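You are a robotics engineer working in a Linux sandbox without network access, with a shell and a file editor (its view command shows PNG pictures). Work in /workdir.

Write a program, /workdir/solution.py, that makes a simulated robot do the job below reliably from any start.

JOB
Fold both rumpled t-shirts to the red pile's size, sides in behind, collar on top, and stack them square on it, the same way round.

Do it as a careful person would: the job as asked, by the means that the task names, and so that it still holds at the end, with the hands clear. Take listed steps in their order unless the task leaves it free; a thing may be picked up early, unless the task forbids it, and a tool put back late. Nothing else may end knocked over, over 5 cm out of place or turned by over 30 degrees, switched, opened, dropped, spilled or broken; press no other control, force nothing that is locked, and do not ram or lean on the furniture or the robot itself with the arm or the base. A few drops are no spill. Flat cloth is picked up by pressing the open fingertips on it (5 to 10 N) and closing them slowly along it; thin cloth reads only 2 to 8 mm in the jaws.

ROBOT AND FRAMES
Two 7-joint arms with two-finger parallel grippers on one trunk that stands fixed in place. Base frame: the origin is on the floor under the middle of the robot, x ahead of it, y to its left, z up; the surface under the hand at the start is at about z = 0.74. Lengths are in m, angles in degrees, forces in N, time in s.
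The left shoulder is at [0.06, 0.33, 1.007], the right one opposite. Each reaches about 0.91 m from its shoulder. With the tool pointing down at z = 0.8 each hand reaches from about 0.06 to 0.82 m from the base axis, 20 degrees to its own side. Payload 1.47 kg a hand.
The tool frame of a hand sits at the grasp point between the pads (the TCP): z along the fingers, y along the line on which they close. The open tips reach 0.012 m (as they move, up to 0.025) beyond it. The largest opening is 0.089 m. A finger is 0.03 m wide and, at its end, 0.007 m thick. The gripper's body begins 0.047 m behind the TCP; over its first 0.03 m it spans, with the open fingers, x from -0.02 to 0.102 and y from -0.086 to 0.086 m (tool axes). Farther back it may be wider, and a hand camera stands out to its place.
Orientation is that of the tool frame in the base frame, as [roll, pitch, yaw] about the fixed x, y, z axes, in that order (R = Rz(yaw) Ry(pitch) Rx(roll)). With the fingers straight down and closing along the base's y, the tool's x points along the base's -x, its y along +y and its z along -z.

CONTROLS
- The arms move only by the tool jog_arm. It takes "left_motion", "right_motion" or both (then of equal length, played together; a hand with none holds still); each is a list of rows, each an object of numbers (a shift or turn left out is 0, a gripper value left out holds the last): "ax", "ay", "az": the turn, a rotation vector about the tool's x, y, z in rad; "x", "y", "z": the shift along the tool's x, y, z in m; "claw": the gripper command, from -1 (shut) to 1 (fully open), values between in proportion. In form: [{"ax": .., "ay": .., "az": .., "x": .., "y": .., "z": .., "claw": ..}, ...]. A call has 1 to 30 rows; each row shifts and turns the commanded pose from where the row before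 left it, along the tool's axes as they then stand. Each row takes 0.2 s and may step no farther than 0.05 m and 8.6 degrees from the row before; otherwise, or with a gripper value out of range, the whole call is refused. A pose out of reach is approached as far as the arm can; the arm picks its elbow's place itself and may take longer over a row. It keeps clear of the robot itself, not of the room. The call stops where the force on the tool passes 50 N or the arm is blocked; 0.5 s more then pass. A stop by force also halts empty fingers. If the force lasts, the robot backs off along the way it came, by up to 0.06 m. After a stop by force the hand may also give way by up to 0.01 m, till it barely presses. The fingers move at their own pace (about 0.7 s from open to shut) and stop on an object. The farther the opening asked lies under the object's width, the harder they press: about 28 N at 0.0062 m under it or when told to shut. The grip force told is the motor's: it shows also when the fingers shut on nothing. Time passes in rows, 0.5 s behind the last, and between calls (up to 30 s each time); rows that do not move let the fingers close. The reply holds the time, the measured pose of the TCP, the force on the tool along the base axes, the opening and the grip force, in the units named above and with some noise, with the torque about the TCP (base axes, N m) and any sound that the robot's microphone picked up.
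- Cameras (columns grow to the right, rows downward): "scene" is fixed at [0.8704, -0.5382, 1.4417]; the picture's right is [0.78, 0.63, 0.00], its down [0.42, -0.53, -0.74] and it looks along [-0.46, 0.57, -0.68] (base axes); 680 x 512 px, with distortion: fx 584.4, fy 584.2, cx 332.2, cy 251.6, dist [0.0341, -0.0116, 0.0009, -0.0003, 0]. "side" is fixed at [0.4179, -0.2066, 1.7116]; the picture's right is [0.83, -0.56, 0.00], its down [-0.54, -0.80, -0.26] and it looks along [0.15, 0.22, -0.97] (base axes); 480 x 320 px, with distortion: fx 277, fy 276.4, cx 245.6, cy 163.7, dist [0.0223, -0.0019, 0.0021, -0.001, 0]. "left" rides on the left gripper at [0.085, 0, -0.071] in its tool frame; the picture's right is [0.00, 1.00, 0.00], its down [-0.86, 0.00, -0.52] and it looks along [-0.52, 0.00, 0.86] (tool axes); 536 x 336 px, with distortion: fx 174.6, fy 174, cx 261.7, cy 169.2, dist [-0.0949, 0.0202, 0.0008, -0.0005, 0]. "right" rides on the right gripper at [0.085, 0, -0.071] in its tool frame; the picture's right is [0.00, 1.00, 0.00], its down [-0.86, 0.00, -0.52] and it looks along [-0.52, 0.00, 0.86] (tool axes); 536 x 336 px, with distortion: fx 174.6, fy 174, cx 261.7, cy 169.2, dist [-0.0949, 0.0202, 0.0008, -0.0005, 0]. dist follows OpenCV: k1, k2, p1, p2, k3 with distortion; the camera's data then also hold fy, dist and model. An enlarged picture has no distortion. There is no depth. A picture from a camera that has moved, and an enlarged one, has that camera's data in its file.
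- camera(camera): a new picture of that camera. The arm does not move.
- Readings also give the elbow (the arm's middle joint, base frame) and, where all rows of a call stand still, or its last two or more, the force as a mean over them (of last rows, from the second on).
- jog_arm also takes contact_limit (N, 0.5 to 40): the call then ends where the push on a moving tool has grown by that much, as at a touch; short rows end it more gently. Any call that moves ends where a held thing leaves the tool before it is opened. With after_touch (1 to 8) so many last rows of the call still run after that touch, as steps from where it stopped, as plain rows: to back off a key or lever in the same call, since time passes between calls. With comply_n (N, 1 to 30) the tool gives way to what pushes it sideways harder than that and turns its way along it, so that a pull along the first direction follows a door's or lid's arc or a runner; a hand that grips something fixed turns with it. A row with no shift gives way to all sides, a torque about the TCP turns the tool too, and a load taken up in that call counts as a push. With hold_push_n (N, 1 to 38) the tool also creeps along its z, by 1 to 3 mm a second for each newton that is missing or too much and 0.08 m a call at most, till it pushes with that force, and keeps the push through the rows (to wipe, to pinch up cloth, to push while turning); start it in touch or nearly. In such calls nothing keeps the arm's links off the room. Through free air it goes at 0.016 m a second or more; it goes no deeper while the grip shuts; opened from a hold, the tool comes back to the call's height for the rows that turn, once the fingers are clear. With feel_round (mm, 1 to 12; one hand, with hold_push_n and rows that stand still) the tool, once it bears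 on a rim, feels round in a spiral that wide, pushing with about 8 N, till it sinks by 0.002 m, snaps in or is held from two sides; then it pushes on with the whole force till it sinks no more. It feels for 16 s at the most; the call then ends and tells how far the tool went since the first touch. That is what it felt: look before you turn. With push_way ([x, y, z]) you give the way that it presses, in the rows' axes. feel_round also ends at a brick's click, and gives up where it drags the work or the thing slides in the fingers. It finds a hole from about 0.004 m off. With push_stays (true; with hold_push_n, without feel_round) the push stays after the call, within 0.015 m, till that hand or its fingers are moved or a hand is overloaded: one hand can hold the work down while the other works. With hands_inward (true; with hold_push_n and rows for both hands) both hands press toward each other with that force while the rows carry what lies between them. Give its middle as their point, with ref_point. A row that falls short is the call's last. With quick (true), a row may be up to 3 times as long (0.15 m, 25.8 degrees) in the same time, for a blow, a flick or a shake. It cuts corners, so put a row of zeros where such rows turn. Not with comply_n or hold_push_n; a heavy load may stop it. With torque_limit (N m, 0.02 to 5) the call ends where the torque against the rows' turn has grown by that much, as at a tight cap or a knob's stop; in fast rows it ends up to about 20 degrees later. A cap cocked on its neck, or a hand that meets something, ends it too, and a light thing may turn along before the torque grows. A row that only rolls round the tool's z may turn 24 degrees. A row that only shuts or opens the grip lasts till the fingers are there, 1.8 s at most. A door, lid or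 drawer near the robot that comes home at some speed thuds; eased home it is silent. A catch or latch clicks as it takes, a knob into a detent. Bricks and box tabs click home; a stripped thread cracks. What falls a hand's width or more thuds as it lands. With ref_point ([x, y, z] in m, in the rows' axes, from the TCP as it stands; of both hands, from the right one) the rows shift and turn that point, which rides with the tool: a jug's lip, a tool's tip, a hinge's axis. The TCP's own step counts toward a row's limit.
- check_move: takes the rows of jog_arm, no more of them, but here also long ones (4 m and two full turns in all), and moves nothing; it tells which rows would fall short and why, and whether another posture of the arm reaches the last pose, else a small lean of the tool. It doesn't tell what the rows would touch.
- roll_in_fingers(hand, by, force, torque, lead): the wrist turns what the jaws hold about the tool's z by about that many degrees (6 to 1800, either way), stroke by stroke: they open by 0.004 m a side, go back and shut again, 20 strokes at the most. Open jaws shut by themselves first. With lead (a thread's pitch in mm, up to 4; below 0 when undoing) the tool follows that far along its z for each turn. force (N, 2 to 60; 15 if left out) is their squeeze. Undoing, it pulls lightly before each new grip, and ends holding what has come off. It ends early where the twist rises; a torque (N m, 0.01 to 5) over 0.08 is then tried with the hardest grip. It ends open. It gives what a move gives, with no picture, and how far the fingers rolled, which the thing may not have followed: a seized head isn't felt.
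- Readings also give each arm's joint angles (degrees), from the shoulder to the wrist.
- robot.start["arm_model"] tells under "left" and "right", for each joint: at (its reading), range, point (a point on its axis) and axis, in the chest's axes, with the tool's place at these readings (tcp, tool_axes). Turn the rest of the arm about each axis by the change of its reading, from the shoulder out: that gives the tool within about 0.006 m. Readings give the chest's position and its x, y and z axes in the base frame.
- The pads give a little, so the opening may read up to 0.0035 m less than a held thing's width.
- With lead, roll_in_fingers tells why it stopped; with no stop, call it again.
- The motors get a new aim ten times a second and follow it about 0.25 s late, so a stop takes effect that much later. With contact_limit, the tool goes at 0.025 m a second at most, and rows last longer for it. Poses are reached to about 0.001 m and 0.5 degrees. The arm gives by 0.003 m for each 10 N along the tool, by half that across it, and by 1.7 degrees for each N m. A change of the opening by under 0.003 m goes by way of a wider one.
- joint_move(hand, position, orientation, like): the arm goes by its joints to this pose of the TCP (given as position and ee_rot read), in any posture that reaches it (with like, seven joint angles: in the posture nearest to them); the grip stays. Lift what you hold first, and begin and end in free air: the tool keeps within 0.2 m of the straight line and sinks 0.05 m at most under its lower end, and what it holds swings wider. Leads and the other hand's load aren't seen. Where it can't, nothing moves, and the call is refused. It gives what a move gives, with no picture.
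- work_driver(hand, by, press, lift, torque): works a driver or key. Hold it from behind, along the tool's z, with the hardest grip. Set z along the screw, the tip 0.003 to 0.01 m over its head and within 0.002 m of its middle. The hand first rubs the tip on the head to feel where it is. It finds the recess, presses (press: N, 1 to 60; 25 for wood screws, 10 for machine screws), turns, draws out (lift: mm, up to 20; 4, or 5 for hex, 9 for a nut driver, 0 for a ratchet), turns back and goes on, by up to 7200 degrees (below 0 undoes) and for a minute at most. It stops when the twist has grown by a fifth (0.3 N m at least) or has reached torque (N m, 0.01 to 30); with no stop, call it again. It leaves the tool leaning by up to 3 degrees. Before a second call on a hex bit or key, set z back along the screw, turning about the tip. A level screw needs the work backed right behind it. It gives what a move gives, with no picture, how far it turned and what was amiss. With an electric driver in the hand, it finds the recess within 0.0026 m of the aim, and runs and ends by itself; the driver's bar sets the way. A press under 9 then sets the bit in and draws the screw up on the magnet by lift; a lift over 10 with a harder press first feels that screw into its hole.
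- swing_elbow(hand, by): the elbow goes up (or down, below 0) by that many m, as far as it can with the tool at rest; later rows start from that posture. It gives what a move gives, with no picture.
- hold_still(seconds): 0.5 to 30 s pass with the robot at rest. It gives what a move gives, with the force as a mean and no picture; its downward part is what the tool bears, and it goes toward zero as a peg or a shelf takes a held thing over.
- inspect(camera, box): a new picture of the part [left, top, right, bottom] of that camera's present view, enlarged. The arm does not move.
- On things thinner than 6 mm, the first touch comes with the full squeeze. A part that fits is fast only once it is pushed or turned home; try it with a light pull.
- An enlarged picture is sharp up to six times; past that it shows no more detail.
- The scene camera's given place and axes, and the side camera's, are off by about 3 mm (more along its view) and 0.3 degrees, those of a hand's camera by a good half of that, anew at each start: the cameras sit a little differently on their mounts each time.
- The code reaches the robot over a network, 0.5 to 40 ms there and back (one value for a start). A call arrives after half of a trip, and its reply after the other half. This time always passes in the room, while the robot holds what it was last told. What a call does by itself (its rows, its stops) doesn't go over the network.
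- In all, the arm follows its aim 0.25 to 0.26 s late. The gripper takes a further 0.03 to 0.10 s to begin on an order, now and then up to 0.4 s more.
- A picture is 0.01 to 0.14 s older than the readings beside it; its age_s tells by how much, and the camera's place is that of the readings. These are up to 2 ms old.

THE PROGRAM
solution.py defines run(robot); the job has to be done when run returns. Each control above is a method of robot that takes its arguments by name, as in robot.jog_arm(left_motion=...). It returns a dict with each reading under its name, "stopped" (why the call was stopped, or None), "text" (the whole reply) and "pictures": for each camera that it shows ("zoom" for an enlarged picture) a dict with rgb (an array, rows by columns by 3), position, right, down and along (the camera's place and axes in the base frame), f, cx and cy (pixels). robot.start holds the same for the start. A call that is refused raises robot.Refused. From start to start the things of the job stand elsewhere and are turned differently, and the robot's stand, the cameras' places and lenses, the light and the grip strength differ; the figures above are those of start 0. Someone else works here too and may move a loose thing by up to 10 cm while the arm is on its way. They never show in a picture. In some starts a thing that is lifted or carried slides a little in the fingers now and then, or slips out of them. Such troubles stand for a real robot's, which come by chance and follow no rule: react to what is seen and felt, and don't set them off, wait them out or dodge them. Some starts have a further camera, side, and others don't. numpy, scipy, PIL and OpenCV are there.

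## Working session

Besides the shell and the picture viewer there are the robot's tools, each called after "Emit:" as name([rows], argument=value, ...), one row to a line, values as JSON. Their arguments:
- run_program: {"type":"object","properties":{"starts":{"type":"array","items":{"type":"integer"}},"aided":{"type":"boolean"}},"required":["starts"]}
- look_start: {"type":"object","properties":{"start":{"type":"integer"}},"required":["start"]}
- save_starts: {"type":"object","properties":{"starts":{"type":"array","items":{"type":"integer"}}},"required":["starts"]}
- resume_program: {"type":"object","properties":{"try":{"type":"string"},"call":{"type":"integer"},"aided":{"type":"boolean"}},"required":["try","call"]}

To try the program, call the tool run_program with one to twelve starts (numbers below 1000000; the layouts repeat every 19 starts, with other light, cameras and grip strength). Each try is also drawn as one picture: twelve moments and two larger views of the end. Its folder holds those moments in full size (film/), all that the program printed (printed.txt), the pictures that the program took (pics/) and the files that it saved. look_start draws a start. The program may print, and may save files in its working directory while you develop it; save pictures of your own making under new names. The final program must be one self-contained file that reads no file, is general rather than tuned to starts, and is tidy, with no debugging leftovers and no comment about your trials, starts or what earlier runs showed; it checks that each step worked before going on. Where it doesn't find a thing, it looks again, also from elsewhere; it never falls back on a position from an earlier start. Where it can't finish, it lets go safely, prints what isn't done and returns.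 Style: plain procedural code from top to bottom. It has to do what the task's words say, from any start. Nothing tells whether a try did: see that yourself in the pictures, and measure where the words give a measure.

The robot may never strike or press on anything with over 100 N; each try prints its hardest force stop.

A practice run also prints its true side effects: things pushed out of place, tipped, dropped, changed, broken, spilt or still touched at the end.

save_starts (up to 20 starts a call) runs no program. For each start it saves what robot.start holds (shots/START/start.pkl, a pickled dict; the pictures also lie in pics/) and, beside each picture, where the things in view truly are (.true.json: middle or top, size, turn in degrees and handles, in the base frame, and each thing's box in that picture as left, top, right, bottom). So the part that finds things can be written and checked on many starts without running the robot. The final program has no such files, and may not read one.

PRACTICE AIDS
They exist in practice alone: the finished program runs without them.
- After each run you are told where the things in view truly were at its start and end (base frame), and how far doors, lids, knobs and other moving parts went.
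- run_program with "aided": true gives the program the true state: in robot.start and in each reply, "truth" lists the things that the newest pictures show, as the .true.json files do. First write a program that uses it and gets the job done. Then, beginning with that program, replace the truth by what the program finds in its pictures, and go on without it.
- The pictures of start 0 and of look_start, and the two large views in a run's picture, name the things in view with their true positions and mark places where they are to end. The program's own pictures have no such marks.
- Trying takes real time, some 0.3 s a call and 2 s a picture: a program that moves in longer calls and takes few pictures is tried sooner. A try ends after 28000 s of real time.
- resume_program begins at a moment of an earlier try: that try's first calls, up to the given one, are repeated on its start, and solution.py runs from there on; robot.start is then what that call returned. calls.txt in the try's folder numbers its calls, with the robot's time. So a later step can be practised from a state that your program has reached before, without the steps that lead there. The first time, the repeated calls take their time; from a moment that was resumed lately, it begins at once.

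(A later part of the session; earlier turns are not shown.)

View /workdir/tmp/a.png

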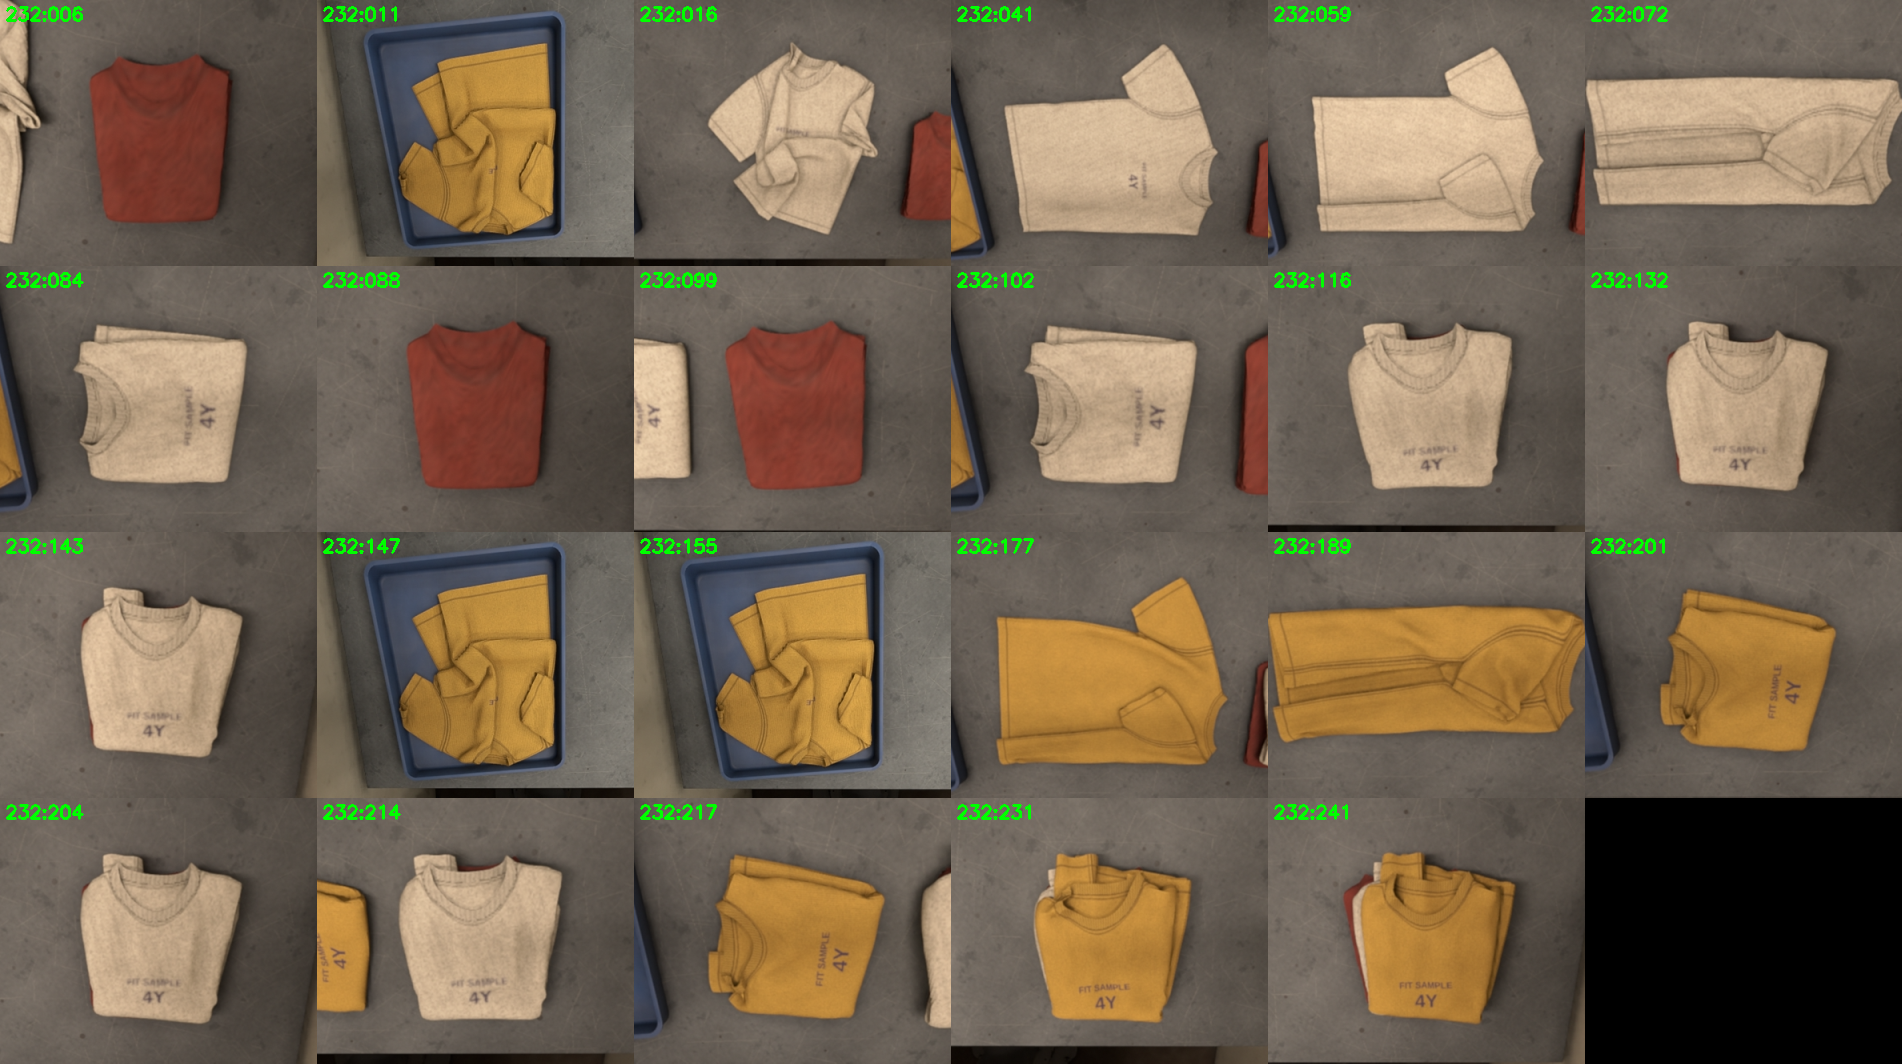

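```bash
cd /workdir && wc -l src/main.py && cat src/main.py
```

```text
725 src/main.py
"""Folds the cream and the yellow t-shirt and stacks them on the red pile.

Each shirt is hung up by the line on which one side is to be folded and laid face down, which
flattens it and folds that side behind. The other side is folded in on the table and the collar end
is folded over onto the hem. The pile is slid to where both hands reach, the folded shirt is laid on
it, and the pile is slid back.

A hand's "spot" is [x, y, height of the fingertips over the table, yaw, lean toward x, lean toward y].
At yaw 0 the fingers close along the base's y and the hand's camera is on the far side.
"""
import cv2
import numpy as np
from scipy.spatial.transform import Rotation
from scipy.stats import theilslopes

TABLE = 0.74
BASKET_FLOOR = 0.005
BASKET_RIM = 0.05
PILE_HEIGHT = 0.042
LAYER = 0.012               # what a folded shirt adds to the pile
SHIRT_LENGTH = 0.43
SHIRTS = {'cream': (0.55, -0.2), 'yellow': (0.55, 0.25)}    # where to look first

HANDS = ('left', 'right')
SHOULDER = {'left': np.array([0.06, 0.33, 1.007]), 'right': np.array([0.06, -0.33, 1.007])}
PARKED = {'left': [0.5, 0.28, 0.29, -45, 0, 0], 'right': [0.5, -0.42, 0.29, 0, 0, 0]}
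OPEN = 0.089

RES = 0.0015                # cell size of the top views
GX, GY = np.meshgrid(np.arange(0.1, 1.0, RES), np.arange(-0.9, 0.7, RES), indexing='ij')

readings = {}


class Setback(Exception):
    """A step did not go as planned."""


# ---------------------------------------------------------------- plane geometry

def unit(degrees):
    return np.array([np.cos(np.radians(degrees)), np.sin(np.radians(degrees))])


def heading(vector):
    return np.degrees(np.arctan2(vector[1], vector[0]))


def wrap(degrees):
    return (degrees + 180) % 360 - 180


def turned(points, degrees):
    return np.asarray(points) @ np.array([unit(degrees), unit(degrees + 90)])


def middle(ring):
    moments = cv2.moments(ring.astype('f4'))
    return np.array([moments['m10'], moments['m01']]) / moments['m00']


def farthest(points, degrees):
    if len(points) == 0:
        raise Setback('the outline is not that of a shirt')
    return points[np.argmax(points @ unit(degrees))]


def x_range(ring, y):
    cut = ring[abs(ring[:, 1] - y) < 0.005]
    return farthest(cut, 180)[0], farthest(cut, 0)[0]


def y_range(ring, x):
    cut = ring[abs(ring[:, 0] - x) < 0.005]
    return farthest(cut, -90)[1], farthest(cut, 90)[1]


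# ---------------------------------------------------------------- reading pictures

def project(picture, points):
    """Column and row of base-frame points, and whether they show clear of the hand's own fingers."""
    offset = points - picture['position']
    depth = np.maximum(offset @ picture['along'], 1e-3)
    x, y = offset @ picture['right'] / depth, offset @ picture['down'] / depth
    r2 = np.minimum(x * x + y * y, 4)
    seen = (r2 < 4) & ((y < 0.15) | ((abs(x) < 0.32) & (y < 0.55)))
    if 'dist' in picture:
        k1, k2, p1, p2, k3 = picture['dist']
        gain = 1 + k1 * r2 + k2 * r2 ** 2 + k3 * r2 ** 3
        x, y = (x * gain + 2 * p1 * x * y + p2 * (r2 + 2 * x * x),
                y * gain + p1 * (r2 + 2 * y * y) + 2 * p2 * x * y)
    u, v = picture['f'] * x + picture['cx'], picture.get('fy', picture['f']) * y + picture['cy']
    rows, columns = picture['rgb'].shape[:2]
    return u, v, seen & (u >= 0) & (u <= columns - 1) & (v >= 0) & (v <= rows - 1)


def top_view(picture, height):
    """The picture laid onto the level plane at that height, with a mask for each kind of thing."""
    u, v, seen = project(picture, np.stack([GX, GY, np.full_like(GX, TABLE + height)], -1))
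    rgb = cv2.remap(picture['rgb'].astype('f4'), u.astype('f4'), v.astype('f4'), cv2.INTER_LINEAR,
                    borderMode=cv2.BORDER_REPLICATE)
    r, g, b = cv2.split(cv2.GaussianBlur(rgb, (0, 0), 0.8) + 4)
    view = {'height': height, 'seen': seen, 'light': np.log(r), 'warmth': np.log(r) + 2.5 * np.log(r / b)}
    view['rgb'] = rgb  #D
    view['red'] = seen & (r > 1.65 * g) & (r > 35)
    view['basket'] = seen & (b > 1.3 * r) & (b > 30)
    view['yellow'] = seen & (b < 0.62 * g) & (r > 55) & ~view['red']
    plain = seen & ~(view['red'] | view['basket'] | view['yellow'])
    around = plain & (GX > 0.4) & (GY < 0.4)
    table = np.percentile(view['warmth'][around], 20) if around.any() else np.inf
    view['cream'] = plain & (((view['warmth'] > table + 0.68) & (r > 60)) | (g > 240))
    return view


def outline(view, kinds, near):
    """The outline of the patch of these kinds nearest to a place, anticlockwise and evenly spaced, or None."""
    mask = np.any([view[kind] for kind in kinds], 0).astype('u1')
    mask = cv2.morphologyEx(cv2.morphologyEx(mask, cv2.MORPH_CLOSE, np.ones((3, 3))), cv2.MORPH_OPEN, np.ones((4, 4)))
    rings = []
    for contour in cv2.findContours(mask, cv2.RETR_EXTERNAL, cv2.CHAIN_APPROX_NONE)[0]:
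        if 0.015 < cv2.contourArea(contour) * RES ** 2 < 0.2:
            columns, rows = contour[:, 0].T
            rings.append(np.c_[GX[rows, columns], GY[rows, columns]])
    if not rings:
        return None
    ring = min(rings, key=lambda r: np.linalg.norm(middle(r) - near))
    ring = (np.roll(ring, 1, 0) + ring + np.roll(ring, -1, 0)) / 3
    if cv2.contourArea(ring.astype('f4'), True) < 0:
        ring = ring[::-1]
    ring = np.vstack([ring, ring[:1]])
    run_length = np.r_[0, np.cumsum(np.linalg.norm(np.diff(ring, axis=0), axis=1))]
    at = np.arange(0, run_length[-1], RES)
    return np.c_[np.interp(at, run_length, ring[:, 0]), np.interp(at, run_length, ring[:, 1])]


def sample(image, corner, along, across, first, second):
    """The part of a top view that lies these two ranges of distance along and across from a corner."""
    s, t = np.meshgrid(np.arange(*first, RES), np.arange(*second, RES), indexing='ij')
    cells = ((corner + s[..., None] * along + t[..., None] * across - [GX[0, 0], GY[0, 0]]) / RES).astype('f4')
    return cv2.remap(image.astype('f4'), cells[..., 1], cells[..., 0], cv2.INTER_LINEAR)


def bends(ring, arm):
    """How sharply the outline turns at each point, in degrees; outward corners are positive."""
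    n = round(arm / RES)
    return wrap(heading((np.roll(ring, -n, 0) - ring).T) - heading((ring - np.roll(ring, n, 0)).T))


def straight_run(ring, start, way):
    """Direction and length of the straight piece of outline that begins at that index."""
    edge = ring[(start + way * np.arange(4, 170)) % len(ring)]
    n = 12
    while n < len(edge) and abs((edge[:n] - edge[0]) @ unit(heading(edge[n] - edge[0]) + 90)).max() < 0.004:
        n += 2
    return unit(heading(edge[max(n - 8, 10)] - edge[0])), (n + 2) * RES


def stitch_depth(view, corner, along, inward):
    """How much darker than its surroundings the darkest line is that runs just inside an edge."""
    profile = sample(view['light'], corner, along, inward, (0.025, 0.085), (0.004, 0.034)).mean(0)
    return (np.minimum(profile[:-6], profile[6:]) - profile[3:-3]).max()


def hem_corners(view, ring):
    """Square corners where a stitched edge meets a plain one, as (place, way of the hem, way of the side), best first."""
    bend = bends(ring, 0.024)
    found = []
    for i in np.flatnonzero((bend > 60) & (bend >= np.max([np.roll(bend, k) for k in range(-12, 13)], 0))):
        ways, lengths = zip(straight_run(ring, i, 1), straight_run(ring, i, -1))
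        if abs(ways[0] @ ways[1]) < 0.4:
            stitch = [stitch_depth(view, ring[i], ways[k], ways[1 - k]) for k in (0, 1)]
            k = int(np.argmax(stitch))
            score = 2 * min(lengths[k], 0.14) + min(lengths[1 - k], 0.14) + 2 * min(stitch[k] - stitch[1 - k], 0.04)
            found.append((score, ring[i], ways[k], ways[1 - k]))
    return [corner[1:] for corner in sorted(found, key=lambda corner: -corner[0])]


def rumpled_holds(view, ring):
    """The two ends, on hem and shoulder, of the fold line of a rumpled shirt's flattest side."""
    for corner, hem, side in hem_corners(view, ring):
        sense = np.sign(wrap(heading(hem) - heading(side)))
        up = unit(heading(side + turned(hem, -90 * sense)))
        inward = turned(up, 90 * sense)
        rise, depth = (ring - corner) @ up, (ring - corner) @ inward
        top = (depth > 0) & (depth < 0.16) & (rise > 0.28)
        if not top.any():
            continue
        collar_tip = np.argmax(np.where(top, ring @ turned(up, -10 * sense), -np.inf))
        line = depth[collar_tip] - 0.037 if depth[collar_tip] > 0.085 else 0.065
        shoulder = top & (abs(depth - line) < 0.005)
        if shoulder.any():
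            return corner + 0.057 * hem + 0.014 * up, corner + line * inward + (rise[shoulder].max() - 0.02) * up
    raise Setback('no hem corner shows')


def squared(ring):
    """The turn of a laid-out shirt's near edge, and its outline turned so that this edge runs along y."""
    low, high = ring[:, 1].min(), ring[:, 1].max()
    ys = low + (high - low) * np.linspace(0.18, 0.9, 12)
    turn = -np.degrees(np.arctan(theilslopes([x_range(ring, y)[0] for y in ys], ys)[0]))
    return turn, turned(ring, -turn)


def laid_parts(view, ring):
    """The landmarks of a shirt laid out with its collar to the right and its folded side near, in its squared frame."""
    turn, flat = squared(ring)
    top, bottom = flat[:, 1].min(), flat[:, 1].max()
    near, far = np.median([x_range(flat, bottom - back) for back in np.linspace(0.05, 0.18, 6)], 0)
    near_tip = farthest(flat[flat[:, 0] < near + 0.095], -100)
    far_tip = farthest(flat[abs(flat[:, 0] - near_tip[0] - 0.11) < 0.04], -80)
    collar = (near_tip + far_tip) / 2
    chest = sample(view['warmth'], turned(collar, turn), unit(turn), unit(turn + 90), (-0.05, 0.05), (0.09, 0.21))
    parts = {'turn': turn, 'flat': flat, 'near': near, 'collar': collar, 'far_tip': far_tip,
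             'hem_corner': farthest(flat, 55), 'cuff': farthest(flat[flat[:, 1] < top + 0.25], -15),
             'face_up': np.mean(chest < np.median(chest) - 0.3) > 0.012}
    parts['neat'] = (bottom - top > 0.39 and 0.2 < far - near < 0.28 and 0.06 < collar[0] - near < 0.12
                     and far_tip[0] - near_tip[0] > 0.08 and abs(far_tip[1] - near_tip[1]) < 0.03)
    print('   laid: turn %.1f length %.3f width %.3f near %.3f hem %.3f tips' % (turn, bottom - top, far - near, near, bottom), np.round([near_tip - [near, top], far_tip - [near, top]], 3).tolist(), 'cuff', np.round(parts['cuff'] - [near, top], 3), 'print %.4f %.4f' % (np.mean(chest < np.median(chest) - 0.3), np.mean(chest < np.median(chest) - 0.45)), 'neat', parts['neat'])  #D
    return parts


def table_edge(picture):
    view = top_view(picture, 0)
    below = abs(GY[0] - picture['position'][1]) < 0.12
    table = np.median(view['light'][view['seen'] & (GX > 0.5) & (abs(GY - picture['position'][1]) < 0.3)])
    dark = (np.percentile(view['light'][:, below], 30, axis=1) < table - 0.6) & (GX[:, 0] < 0.5)
    return GX[dark, 0].max(initial=GX[0, 0])


def turn_between(earlier, later):
    """By how many degrees an outline has turned."""
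    profiles = []
    for ring in (earlier, later):
        spokes = ring - middle(ring)
        profiles.append(np.interp(np.arange(360), heading(spokes.T), np.linalg.norm(spokes, axis=1), period=360))
    return min(range(-40, 41), key=lambda turn: abs(np.roll(profiles[0], turn) - profiles[1]).mean())


# ---------------------------------------------------------------- moving the arms

def command(robot, name, **arguments):
    reply = getattr(robot, name)(**arguments)
    readings.update(reply)
    dev_log(name, arguments, reply)  #D
    return reply


def tool_pose(spot):
    x, y, height, yaw, lean_x, lean_y = spot
    upright = Rotation.from_euler('yz', [180, yaw - 180], degrees=True)
    axes = (Rotation.from_rotvec(np.radians([lean_y, -lean_x, 0])) * upright).as_matrix()
    return np.array([x, y, TABLE + height + 0.01 * abs(axes[2, 0])]) - 0.025 * axes[:, 2], axes


def spot_of(hand):
    axes = Rotation.from_euler('xyz', readings[hand + '_ee_rot'], degrees=True).as_matrix()
    lean = unit(heading(axes[:, 2])) * np.degrees(np.arccos(min(-axes[2, 2], 1)))
    yaw = heading(Rotation.from_rotvec(np.radians([-lean[1], lean[0], 0])).apply(axes[:, 0]))
    x, y, z = readings[hand + '_position'] + 0.025 * axes[:, 2]
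    return np.array([x, y, z - TABLE - 0.01 * abs(axes[2, 0]), yaw, *lean])


def shifted(spot, x=0.0, y=0.0, height=0.0):
    return np.add(spot, [x, y, height, 0, 0, 0])


def reaches(hand, spot):
    """Whether the arm's wrist can be where this spot needs it, with a little to spare."""
    lean = np.radians(np.hypot(spot[4], spot[5]))
    fingers = np.array([*unit(heading(spot[4:])) * np.sin(lean), -np.cos(lean)])
    wrist = np.array([spot[0], spot[1], TABLE + spot[2]]) - 0.272 * fingers - SHOULDER[hand]
    along = wrist @ fingers
    return np.hypot(along, np.linalg.norm(wrist - along * fingers) - 0.075) < 0.638


def within_reach(hand, spot):
    """The spot, with the fingers leaning outward as far as the arm needs."""
    outward = unit(heading(spot[:2] - SHOULDER[hand][:2]))
    for extra in range(56):
        leaning = np.add(spot, [0, 0, 0, 0, *extra * outward])
        if reaches(hand, leaning):
            return leaning
    raise Setback('the %s hand does not reach to %s' % (hand, np.round(spot[:2], 2)))


def pinch_spot(hand, point, floor, yaw, least_lean=0):
    """The reachable spot nearest to that yaw and to upright at which both fingertips touch the floor."""
    choices = [(lean + 0.3 * abs(turn), [*point, floor, yaw + turn, *lean * unit(yaw + turn)])
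               for turn in range(-70, 71, 5) for lean in range(least_lean, 54, 2)]
    for _, spot in sorted(choices):
        if reaches(hand, spot):
            return np.array(spot)
    raise Setback('the %s hand does not reach to %s' % (hand, np.round(point, 2)))


def jog_rows(start, goal, count):
    poses = [tool_pose(spot) for spot in np.linspace(start, goal, count + 1)]
    return np.array([[*axes.T @ (after - before), *Rotation.from_matrix(axes.T @ next_axes).as_rotvec()]
                     for (before, axes), (after, next_axes) in zip(poses, poses[1:])])


def move(robot, *legs, step=0.04, **options):
    """Goes through the legs, each a spot for one or both hands and perhaps an opening and a least number of rows.

    Tells whether a contact limit ended the move.
    """
    at = {hand: spot_of(hand) for hand in HANDS if any(hand in leg for leg in legs)}
    motion = {hand: [] for hand in at}
    for leg in legs:
        goal = {hand: within_reach(hand, np.array(leg[hand], float)) if hand in leg else at[hand] for hand in at}
        count = max(leg.get('rows', 1), *(int(np.linalg.norm((goal[hand] - at[hand])[:3]) / step) for hand in at))
        while True:
            rows = {hand: jog_rows(at[hand], goal[hand], count) for hand in at}
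            shift, turn = np.linalg.norm(np.vstack(list(rows.values())).reshape(-1, 2, 3), axis=2).max(0)
            if shift <= step and turn <= 0.145:
< truncated lines 318-457 >
..."""Lifts the shirt by hem (left hand) and shoulder (right hand) and pulls it taut, collar to the right."""
    swing = wrap(-90 - heading(shoulder - hem))
    yaw = (heading(shoulder - hem) + 130) % 180 - 130 if abs(swing) < 45 else (heading(shoulder - hem) + 90) % 180 - 90
    points = {'left': hem, 'right': shoulder}
    spots = {hand: pinch_spot(hand, points[hand], floor, yaw) for hand in HANDS}
    if abs(swing) < 45:
        take_hold(robot, view, spots, 0.045)
    else:
        # The nearer hand goes first and steps aside, since the other arm has to pass over it.
        first, second = sorted(HANDS, key=lambda hand: points[hand][0])
        x, y = points[first]
        fly(robot, second, [x + 0.25, y + 0.15, 0.32, 0, 0, 0] if second == 'left' else [0.38, y - 0.28, 0.29, 0, 0, 0])
        take_hold(robot, view, {first: spots[first]}, 0.045)
        aside = points[second] + 0.95 * turned(points[first] - points[second], 30 * np.sign(swing))
        move(robot, {first: shifted(spots[first], height=0.08)},
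             {first: [*aside, 0.1, yaw + 30 * np.sign(swing), 0, 15 * np.sign(swing)]})
        take_hold(robot, view, {second: spots[second]}, 0.045)

    left, right = spot_of('left'), spot_of('right')
    centre, line, span = (left + right)[:2] / 2, heading(right - left), min(np.linalg.norm((right - left)[:3]), 0.33)
    goal = np.array([area['near'] + 0.29, area['hem'] - 0.018 - 0.165])
    yaw += swing
    legs = []
    for part, height in ((0.15, 0.18), (0.5, 0.34), (1, 0.4)):
        half = unit(line + part * wrap(-90 - line)) * (span + part * (0.33 - span)) / 2
        legs.append({hand: [*centre + part * (goal - centre) + side * half, height,
                            *spot[3:] + part * ([yaw, 12, 0] - spot[3:])]
                     for hand, spot, side in (('left', left, -1), ('right', right, 1))})
    move(robot, *legs, step=0.048)
    move(robot, {'right': shifted(spot_of('right'), y=-0.075)}, step=0.004, contact_limit=1.2)
    print('   span %.3f' % np.linalg.norm((spot_of('left') - spot_of('right'))[:3]), readings['left_width'], readings['right_width'])  #D
    dev_shot(robot)  #D
    return yaw


def lay_out(robot, yaw, area):
    """Lays the hanging shirt down toward the robot, so that the held side ends as its near edge."""
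    left_y = area['hem'] - 0.018
    right_y = left_y - np.linalg.norm((spot_of('left') - spot_of('right'))[:3]) + 0.004

    def both(left_x, right_x, height, lean=20, **more):
        return dict(left=[area['near'] + left_x, left_y, height, yaw, 25, 0],
                    right=[area['near'] + right_x, right_y + right_x / 80, height, yaw, lean, 0], **more)
    move(robot, both(0.32, 0.37, 0.36, 25), both(0.3, 0.31, 0.28, 25), both(0.1, 0.1, 0.08), both(0.035, 0.035, 0.018),
         both(0.015, 0.015, 0.012), both(0.011, 0.011, 0.013, opening=0.025, rows=2), both(-0.015, -0.015, 0.04, 15),
         {'left': [0.45, left_y + 0.06, 0.2, yaw * 0.7, 0, 0], 'right': [0.48, right_y, 0.2, yaw * 0.7, 0, 0], 'opening': OPEN})


def spread_face_down(robot, name, area):
    """Hangs and lays the shirt until it lies flat and face down with its near side folded in."""
    expected, laid = SHIRTS[name], False
    for _ in range(7):
        try:
            view, ring = find(robot, (name,), 0.006, expected)
            expected = middle(ring)
            if laid:
                parts = laid_parts(view, ring)
                if parts['neat'] and not parts['face_up']:
                    return view, parts
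                dev_stop(robot, name, 'bad', parts)  #D
                flat, hem_x, shoulder_x = parts['flat'], parts['hem_corner'][0] - 0.057, parts['far_tip'][0] + 0.037
                hem, shoulder = turned([[hem_x, y_range(flat, hem_x)[1] - 0.014],
                                        [shoulder_x, y_range(flat, shoulder_x)[0] + 0.02]], parts['turn'])
            else:
                hem, shoulder = rumpled_holds(view, ring)
            in_basket = cv2.pointPolygonTest(area['basket'], expected.tolist(), False) > 0
            print('  hang', name, np.round(hem, 3), np.round(shoulder, 3), in_basket)  #D
            yaw = hang_up(robot, view, hem, shoulder, BASKET_FLOOR * in_basket, area)
            lay_out(robot, yaw, area)
            expected, laid = (area['near'] + 0.15, area['hem'] - SHIRT_LENGTH / 2), True
        except Setback as setback:
            print('Spreading the %s shirt: %s.' % (name, setback))
            let_go(robot)
    raise Setback('it would not lie flat')


def fold_far_side(robot, view, parts):
    """Folds the far side in by cuff and hem corner, so that the collar ends in the middle."""
    turn = parts['turn']
    fold = parts['near'] + np.clip(2 * (parts['collar'][0] - parts['near']) - 0.008, 0.168, 0.182)
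    points = {'left': parts['hem_corner'] + [-0.003, -0.018], 'right': parts['cuff'] + [-0.007, 0.01]}
    take_hold(robot, view, {hand: pinch_spot(hand, turned(points[hand], turn), 0, turn - 90) for hand in HANDS}, 0.03)
    radius = {hand: points[hand][0] - fold - 0.013 for hand in HANDS}

    def both(out, up, lean, back=0.0, lift=0.005, **more):
        return dict({hand: [*turned([fold + out * radius[hand] - back, points[hand][1]], turn),
                            up * radius[hand] + lift + (0.008 if hand == 'right' else 0), turn - 90, lean, 0]
                     for hand in HANDS}, **more)
    move(robot, both(0.6, 0.68, 0), both(-0.3, 0.77, 25), both(-1, 0, 25, lift=0.014),
         both(-1, 0, 25, 0.004, 0.015, opening=0.025, rows=2), both(-1, 0, 20, 0.03, 0.045), both(-1, 0, 0, 0, 0.18, opening=OPEN))


def fold_in_half(robot, view, ring):
    """Folds the collar end over onto the hem by its two corners."""
    turn, flat = squared(ring)
    near, far = x_range(flat, flat[:, 1].min() + 0.06)
    starts = {'left': np.array([near + 0.018, y_range(flat, near + 0.022)[0] + 0.008]),
              'right': np.array([far - 0.018, y_range(flat, far - 0.022)[0] + 0.008])}
    near, far = x_range(flat, flat[:, 1].max() - 0.045)
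    hem = min(y_range(flat, near + 0.02)[1], y_range(flat, far - 0.02)[1]) - 0.012
    ends = {'left': np.array([near + 0.018, hem]), 'right': np.array([far - 0.018, hem])}
    take_hold(robot, view, {'left': pinch_spot('left', turned(starts['left'], turn), 0, turn - 45, 32),
                            'right': pinch_spot('right', turned(starts['right'], turn), 0, turn)}, 0.04)

    def both(part, height, left_yaw, on=0.0, **more):
        left, right = (turned(starts[hand] + part * (ends[hand] - starts[hand]) + [0, on], turn) for hand in HANDS)
        return dict(left=[*left, height, turn + left_yaw, 19, -25], right=[*right, height, turn, 0, -25 * min(1, 1.5 * part)], **more)
    move(robot, both(0.17, 0.12, -30), both(0.5, 0.17, 0), both(0.83, 0.11, 14), both(1, 0.022, 17),
         both(1, 0.023, 17, 0.004, opening=0.025, rows=2), both(1, 0.065, 17, 0.03),
         {'left': [0.42, hem + 0.13, 0.2, 0, 0, 0], 'right': [0.58, hem - 0.1, 0.2, 0, 0, 0], 'opening': OPEN})


def measure(robot, name, expected, height):
    """A view of a shirt that is being folded, its outline, and its width and length."""
    view, ring = find(robot, (name,), height, expected)
    flat = squared(ring)[1]
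    print('   size', name, np.round(np.ptp(flat, axis=0), 3), 'fill %.2f' % (cv2.contourArea(flat.astype('f4')) / np.prod(np.ptp(flat, axis=0))))  #D
    return (view, ring, *np.ptp(flat, axis=0))


def fold_shirt(robot, name, area):
    """Folds a shirt where it lies and returns its outline."""
    view, parts = spread_face_down(robot, name, area)
    dev_stop(robot, name, 'spread', parts)  #D
    centre = (area['near'] + 0.1, area['hem'] - SHIRT_LENGTH / 2)
    for _ in range(4):
        try:
            fold_far_side(robot, view, parts)
        except Setback as setback:
            print('Folding the side of the %s shirt: %s.' % (name, setback))
            let_go(robot)
        view, ring, width, length = measure(robot, name, centre, 0.008)
        if width < 0.225:
            break
        parts = laid_parts(view, ring)
    else:
        raise Setback('its second side would not fold in')
    for _ in range(4):
        try:
            fold_in_half(robot, view, ring)
        except Setback as setback:
            print('Folding the %s shirt in half: %s.' % (name, setback))
            let_go(robot)
        view, ring, width, length = measure(robot, name, (centre[0], centre[1] + 0.1), 0.012)
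        if length < 0.28:
            return ring
    raise Setback('it would not fold in half')


# ---------------------------------------------------------------- stacking

def first_sight_of_pile(robot):
    view, ring = find(robot, ('red',), PILE_HEIGHT, (0.5, -0.55))
    turn = (cv2.minAreaRect(ring.astype('f4'))[2] + 45) % 90 - 45
    flat = turned(ring, -turn)
    return {'kinds': ('red',), 'height': PILE_HEIGHT, 'view': view, 'ring': ring, 'turn': turn,
            'size': np.ptp(flat, axis=0), 'middle': turned((flat.min(0) + flat.max(0)) / 2, turn)}


def follow_pile(robot, pile, expected):
    """Brings the pile's place and turn up to date by its outline, with whatever lies on it."""
    view, ring = find(robot, pile['kinds'], pile['height'], expected)
    turn = turn_between(pile['ring'], ring)
    pile.update(view=view, ring=ring, turn=pile['turn'] + turn,
                middle=middle(ring) + turned(pile['middle'] - middle(pile['ring']), turn))
    print('   pile', np.round(pile['middle'], 3), '%.1f' % pile['turn'], 'expected', np.round(expected, 3))  #D


def push_pile(robot, pile, goal, goal_turn):
    """One push with the open fingertips, low on the side of the pile that faces away from the goal."""
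    side = round(wrap(heading(goal - pile['middle']) - pile['turn']) / 90)
    normal = unit(pile['turn'] + 90 * side)
    way = unit(heading(normal) + np.clip(wrap(heading(goal - pile['middle']) - heading(normal)), -32, 32))
    behind = way * (pile['size'][1 if side % 2 else 0] / 2 + 0.012) / (way @ normal)
    touch, end = pile['middle'] - behind, pile['middle'] + way * ((goal - pile['middle']) @ normal) / (way @ normal) - behind
    yaw = 90 * (side % 2)
    lean = normal * (10 if side in (0, 1) else 20)

    def spot(point, height, turn):
        return [*point, height, yaw + turn, *lean]
    start = touch - 0.04 * normal
    fly(robot, 'right', spot(start, 0.22, pile['turn']))
    drift(robot, 'right', pile['view'], touch)
    move(robot, {'right': spot(start, 0.085, pile['turn'])})
    if move(robot, {'right': spot(start, -0.003, pile['turn'])}, contact_limit=4):
        raise Setback('something is in the way beside the pile')
    pile.setdefault('home', (pile['middle'], pile['turn']))
    move(robot, {'right': spot(touch, -0.003, pile['turn'])}, {'right': spot(end, -0.003, goal_turn)}, step=0.02)
    move(robot, {'right': spot(end - 0.035 * normal, 0, goal_turn)}, {'right': spot(end - 0.035 * normal, 0.16, goal_turn)})


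def slide_pile(robot, pile, goal, goal_turn):
    for _ in range(5):
        if np.linalg.norm(pile['middle'] - goal) < 0.02:
            return
        try:
            push_pile(robot, pile, goal, goal_turn)
            expected = goal
        except Setback as setback:
            print('Sliding the pile: %s.' % setback)
            let_go(robot)
            expected = pile['middle']
        follow_pile(robot, pile, expected)
    if np.linalg.norm(pile['middle'] - goal) > 0.035:
        raise Setback('the pile would not slide into place')


def lay_on_pile(robot, view, ring, pile):
    """Lifts the folded shirt by the corners of its fold and lays it on the pile, collar away from the robot."""
    turn, flat = squared(ring)
    near, far = x_range(flat, flat[:, 1].min() + 0.04)
    left = np.array([near + 0.018, y_range(flat, near + 0.022)[0] + 0.01])
    right = np.array([far - 0.018, y_range(flat, far - 0.022)[0] + 0.01])
    length, half = flat[:, 1].max() - (left[1] + right[1]) / 2, np.linalg.norm(right - left) / 2
    take_hold(robot, view, {'left': pinch_spot('left', turned(left, turn), 0.001, turn, 24),
                            'right': pinch_spot('right', turned(right, turn), 0.001, turn)}, 0.05)

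    def both(point, height, yaw, left_lean, right_lean, **more):
        return dict(left=[*point - half * unit(yaw), height, yaw, *left_lean],
                    right=[*point + half * unit(yaw), height, yaw, *right_lean], **more)
    held = turned((left + right) / 2, turn)
    away, yaw, top = unit(pile['turn']), pile['turn'] - 90, pile['height']
    fold = pile['middle'] - away * (length - 0.01) / 2
    move(robot, both(held + [0, 0.03], 0.1, turn, (20, -20), (0, 0)),
         both(held + [0.02, 0.1], 0.2, -25, (12, -25), (0, 5)),
         both(held + [0.04, 0.1], top + length + 0.02, -60, (5, -22), (5, 5)),
         both(fold + away * (length + 0.005), top + length + 0.015, yaw, (10, -20), (15, 5)))
    dev_shot(robot)  #D
    move(robot, both(fold + away * length * 0.97, top + length - 0.035, yaw, (20, -20), (20, 5)),
         both(fold + away * length * 0.4, top + length * 0.48, yaw, (22, -20), (22, 5)),
         both(fold + away * 0.008, top + 0.015, yaw, (22, -20), (20, 5)),
         both(fold + away * 0.004, top + 0.016, yaw, (22, -20), (20, 5), opening=0.035, rows=2),
         both(fold - away * 0.025, top + 0.055, yaw, (22, -20), (15, 5)),
         {'left': [0.42, fold[1] + 0.3, 0.25, -60, 0, 0], 'right': [0.48, fold[1] - 0.09, 0.25, -60, 0, 0], 'opening': OPEN})


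def stack_shirt(robot, name, ring, pile, area):
    follow_pile(robot, pile, pile['middle'])
    try:
        slide_pile(robot, pile, np.array([max(0.49, area['edge'] + 0.12), ring[:, 1].min() - 0.165]), 0)
        view, ring = find(robot, (name,), 0.012, middle(ring))
        lay_on_pile(robot, view, ring, pile)
        pile.update(kinds=pile['kinds'] + (name,), height=pile['height'] + LAYER)
        pile['view'], pile['ring'] = find(robot, pile['kinds'], pile['height'], pile['middle'])
        flat = turned(outline(pile['view'], (name,), pile['middle']) - pile['middle'], -pile['turn'])
        print('   stacked', name, np.round(flat.min(0), 3), np.round(flat.max(0), 3), 'middle', np.round(middle(flat), 3))  #D
    except Setback:
        let_go(robot)
        raise
    finally:
        if 'home' in pile:
            slide_pile(robot, pile, *pile['home'])
            del pile['home']


def run(robot):
    readings.update(robot.start)
    to_do = list(SHIRTS)
    try:
        fly(robot, 'right', PARKED['right'])
        fly(robot, 'left', PARKED['left'])
        pile = first_sight_of_pile(robot)
        for name in SHIRTS:
            area = work_area(robot, pile)
            ring = fold_shirt(robot, name, area)
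            stack_shirt(robot, name, ring, pile, area)
            to_do.remove(name)
        fly(robot, 'right', PARKED['right'])
    except (Setback, robot.Refused) as setback:
        let_go(robot)
        print('Not done: folding and stacking the %s shirt (%s).' % (' and the '.join(to_do), setback))
```

```bash
cd /workdir && cat src/dev.py dev/build.sh && ls runs | tail -30 && ls tmp
```

```text
import time
T0 = time.time()
def dev_log(name, arguments, r):
    n = max([len(v) for k, v in arguments.items() if k.endswith('_motion')], default=0)
    s = '%s %s t=%.1f real=%.0f' % (name, n or arguments.get('hand', arguments.get('camera')), r.get('t', -1), time.time() - T0)
    if name in ('jog_arm', 'joint_move'):
        for h in HANDS:
            s += '\n    %s %s F=%s w=%.4f q=%s' % (h[0], np.round(spot_of(h), 3).tolist(), r[h + '_contact_force'], r[h + '_width'], np.round(r[h + '_joint angles']).astype(int).tolist())
        for l in r['text'].split('\n'):
            if l and not l.startswith(('t:', 'left_', 'right_', 'chest')) and 'joints allow' not in l:
                s += '\n    ! ' + l
                if 'contact_limit' not in arguments: print('   !', l[:200])
    with open('log.txt', 'a') as f:
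        print(s, file=f)

def dev_shot(robot):
    robot.camera(camera='scene')

def dev_stop(robot, name, stage, parts):
    pass
#!/bin/bash
# dev/build.sh [final]  ; extra dev code on stdin when called with "-"
cd /workdir
if [ "$1" = final ]; then grep -v '#D$' src/main.py | sed 's/except robot.Refused as why:/except robot.Refused:/' > solution.py
else cat src/main.py src/dev.py > solution.py; [ "$1" = - ] && cat >> solution.py; fi
python3 -c "import solution"; date
012_start12
012_start13
012_start14
012_start15
012_start16
012_start17
012_start18
012_start19
012_start38
012_start57
014_start118
014_start137
014_start156
014_start175
014_start194
014_start213
014_start23
014_start4
014_start42
014_start61
014_start80
014_start99
015_start20
015_start232
015_start28
015_start31
015_start32
015_start36
015_start37
015_start76
a.png
all_left.png
all_right.png
all_scene.png
all_side.png
b.png
fit.py
geo.py
grid.py
kin.py
m1.txt
m2.txt
mock
mock.py
mont.py
seq.py
show.py
t1.py
t2.py
t3.py
t4.py
tops.py
```

```bash
cd /workdir && sed -n 315,460p src/main.py
```

```text
            if shift <= step and turn <= 0.145:
                break
            count += 1
        claw = {'claw': 2 * leg['opening'] / OPEN - 1} if 'opening' in leg else {}
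        for hand in at:
            motion[hand] += [dict(zip(('x', 'y', 'z', 'ax', 'ay', 'az'), row), **claw) for row in rows[hand].tolist()]
        at = goal
    for first in range(0, max(map(len, motion.values())), 30):
        reply = command(robot, 'jog_arm', **{hand + '_motion': motion[hand][first:first + 30] for hand in at}, **options)
        if reply['stopped'] and 'contact_limit' in options:
            return True
        if reply['stopped']:
            raise Setback(reply['stopped'])
    for hand in at:
        if np.linalg.norm((spot_of(hand) - at[hand])[:3]) > 0.02:
            raise Setback('the %s hand fell short' % hand)
    return False


def fly(robot, hand, spot):
    """Takes an empty hand through free air to a spot, with the elbow up."""
    if np.allclose(spot_of(hand), spot, atol=[0.004] * 3 + [2] * 3):
        return
    position, axes = tool_pose(within_reach(hand, np.array(spot, float)))
    side = 1 if hand == 'left' else -1
    bearing = heading(position - SHOULDER[hand])
    posture = np.array([-side * bearing, 10, 0, 90, 0, 80, wrap(side * (spot[3] - bearing))])
    try:
        reply = command(robot, 'joint_move', hand=hand, position=position.tolist(), like=posture.tolist(),
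                        orientation=Rotation.from_matrix(axes).as_euler('xyz', degrees=True).tolist())
    except robot.Refused as why:
        print('   refused', hand, np.round(spot, 2), why)  #D
        move(robot, {hand: spot})
        return
    if reply['stopped']:
        raise Setback(reply['stopped'])


def holding(hand):
    return 0.0008 < readings[hand + '_width'] < 0.02


def pinch(robot, spots, opening):
    """Presses the open fingertips on the cloth and closes them along it."""
    def raised(height, **more):
        return dict({hand: shifted(spot, height=height) for hand, spot in spots.items()}, **more)
    move(robot, raised(0.035, opening=opening), raised(0.008), raised(0, rows=2))
    for _ in range(3):
        light = [hand for hand in spots if readings[hand + '_contact_force'][2] < 3]
        if not light:
            break
        spots = {hand: shifted(spot, height=-0.0015 * (hand in light)) for hand, spot in spots.items()}
        move(robot, raised(0))
    move(robot, raised(0.002, opening=0))
    for hand in spots:
        if not holding(hand):
            raise Setback('the %s hand missed the cloth' % hand)


def let_go(robot):
    """Lowers whatever is held, opens both hands and takes them up and apart."""
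    at = {hand: spot_of(hand) for hand in HANDS}
    low = {hand: shifted(at[hand], height=min(0.1 - at[hand][2], 0.015) if holding(hand) else 0.015) for hand in HANDS}
    high = {hand: shifted(low[hand], height=max(0.18 - low[hand][2], 0)) for hand in HANDS}
    for leg in (low, {'left': low['left'], 'right': low['right'], 'opening': 0.04}, dict(high, opening=OPEN)):
        try:
            move(robot, leg)
        except Setback:
            continue


# ---------------------------------------------------------------- looking

def take_picture(robot, hand):
    return command(robot, 'camera', camera=hand)['pictures'][hand]


def look(robot, centre):
    """A picture of a place from high above, by the hand on that side; the other hand is parked."""
    hand, other = HANDS if centre[1] > 0.12 else HANDS[::-1]
    lean = np.clip(13.5 + heading([0.57, centre[0] - 0.56]), 0, 22)
    fly(robot, other, PARKED[other])
    fly(robot, hand, [0.5, np.clip(centre[1], -0.58, 0.25), 0.455, 0, lean, 0])
    return hand, take_picture(robot, hand)


def find(robot, kinds, height, expected):
    """An enlarged top view of a thing and its outline; looks from elsewhere if it is not where it is expected."""
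    for centre in (expected, (0.6, -0.2), (0.5, 0.25), (0.5, -0.5), (0.4, -0.2)):
        hand, picture = look(robot, centre)
        ring = outline(top_view(picture, height), kinds, expected)
        if ring is not None and np.linalg.norm((middle(ring) - centre) * [1, 0.5]) > 0.05:
            hand, picture = look(robot, middle(ring))
            ring = outline(top_view(picture, height), kinds, middle(ring))
        if ring is None:
            continue
        u, v, _ = project(picture, np.c_[ring, np.full(len(ring), TABLE + height)])
        box = np.clip([u.min() - 22, v.min() - 22, u.max() + 22, v.max() + 22], 0, picture['rgb'].shape[1::-1] * 2)
        view = top_view(command(robot, 'inspect', camera=hand, box=box.astype(int).tolist())['pictures']['zoom'], height)
        ring = outline(view, kinds, middle(ring))
        if ring is not None:
            return view, ring
    raise Setback('the %s thing is nowhere to be seen' % kinds[-1])


def drift(robot, hand, view, point):
    """How far the place under a hovering hand has shifted since an earlier view of it."""
    now = top_view(take_picture(robot, hand), view['height'])
    patch, seen = (sample(now[key], point, unit(0), unit(90), (-0.07, 0.07), (-0.07, 0.07)) for key in ('light', 'seen'))
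    field = sample(view['light'], point, unit(0), unit(90), (-0.1, 0.1), (-0.1, 0.1))
    match = np.nan_to_num(cv2.matchTemplate(field, patch, cv2.TM_CCOEFF_NORMED, mask=(seen > 0.99).astype('f4')))
    shifts = 0.03 - RES * np.indices(match.shape).reshape(2, -1).T
    best = np.argmax(match.ravel() - np.linalg.norm(shifts, axis=1))
    print('   drift', hand, np.round(point, 3), np.round(shifts[best], 4), 'match %.2f' % match.flat[best])  #D
    if match.flat[best] < 0.7 or abs(shifts[best]).max() > 0.026:
        raise Setback('the thing has moved')
    return shifts[best]


def take_hold(robot, view, spots, opening):
    """Brings the hands over their spots, makes sure that the cloth is still there, and pinches it."""
    watcher = 'right' if 'right' in spots else 'left'
    for hand in sorted(spots, key=lambda hand: hand != watcher):
        fly(robot, hand, shifted(spots[hand], height=0.13 if hand == watcher else 0.1))
    shift = drift(robot, watcher, view, spots[watcher][:2])
    pinch(robot, {hand: shifted(spot, *shift) for hand, spot in spots.items()}, opening)


def work_area(robot, pile):
    """Where a shirt can be laid out between table edge, basket and pile: the x of its near side and the y of its hem."""
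    basket = find(robot, ('yellow', 'basket'), BASKET_RIM, SHIRTS['yellow'])[1]
    edge = table_edge(look(robot, (0.55, -0.2))[1])
    hem = min(max(0.03, pile['ring'][:, 1].max() + SHIRT_LENGTH + 0.055), basket[:, 1].min() - 0.03)
    print('   area: edge %.3f hem %.3f basket %.3f' % (edge, hem, basket[:, 1].min()))  #D
    return {'edge': edge, 'near': max(edge + 0.035, 0.41), 'hem': hem, 'basket': cv2.convexHull(basket.astype('f4'))}


# ---------------------------------------------------------------- folding

def hang_up(robot, view, hem, shoulder, floor, area):
    """Lifts the shirt by hem (left hand) and shoulder (right hand) and pulls it taut, collar to the right."""
    swing = wrap(-90 - heading(shoulder - hem))
    yaw = (heading(shoulder - hem) + 130) % 180 - 130 if abs(swing) < 45 else (heading(shoulder - hem) + 90) % 180 - 90
    points = {'left': hem, 'right': shoulder}
    spots = {hand: pinch_spot(hand, points[hand], floor, yaw) for hand in HANDS}
    if abs(swing) < 45:
```

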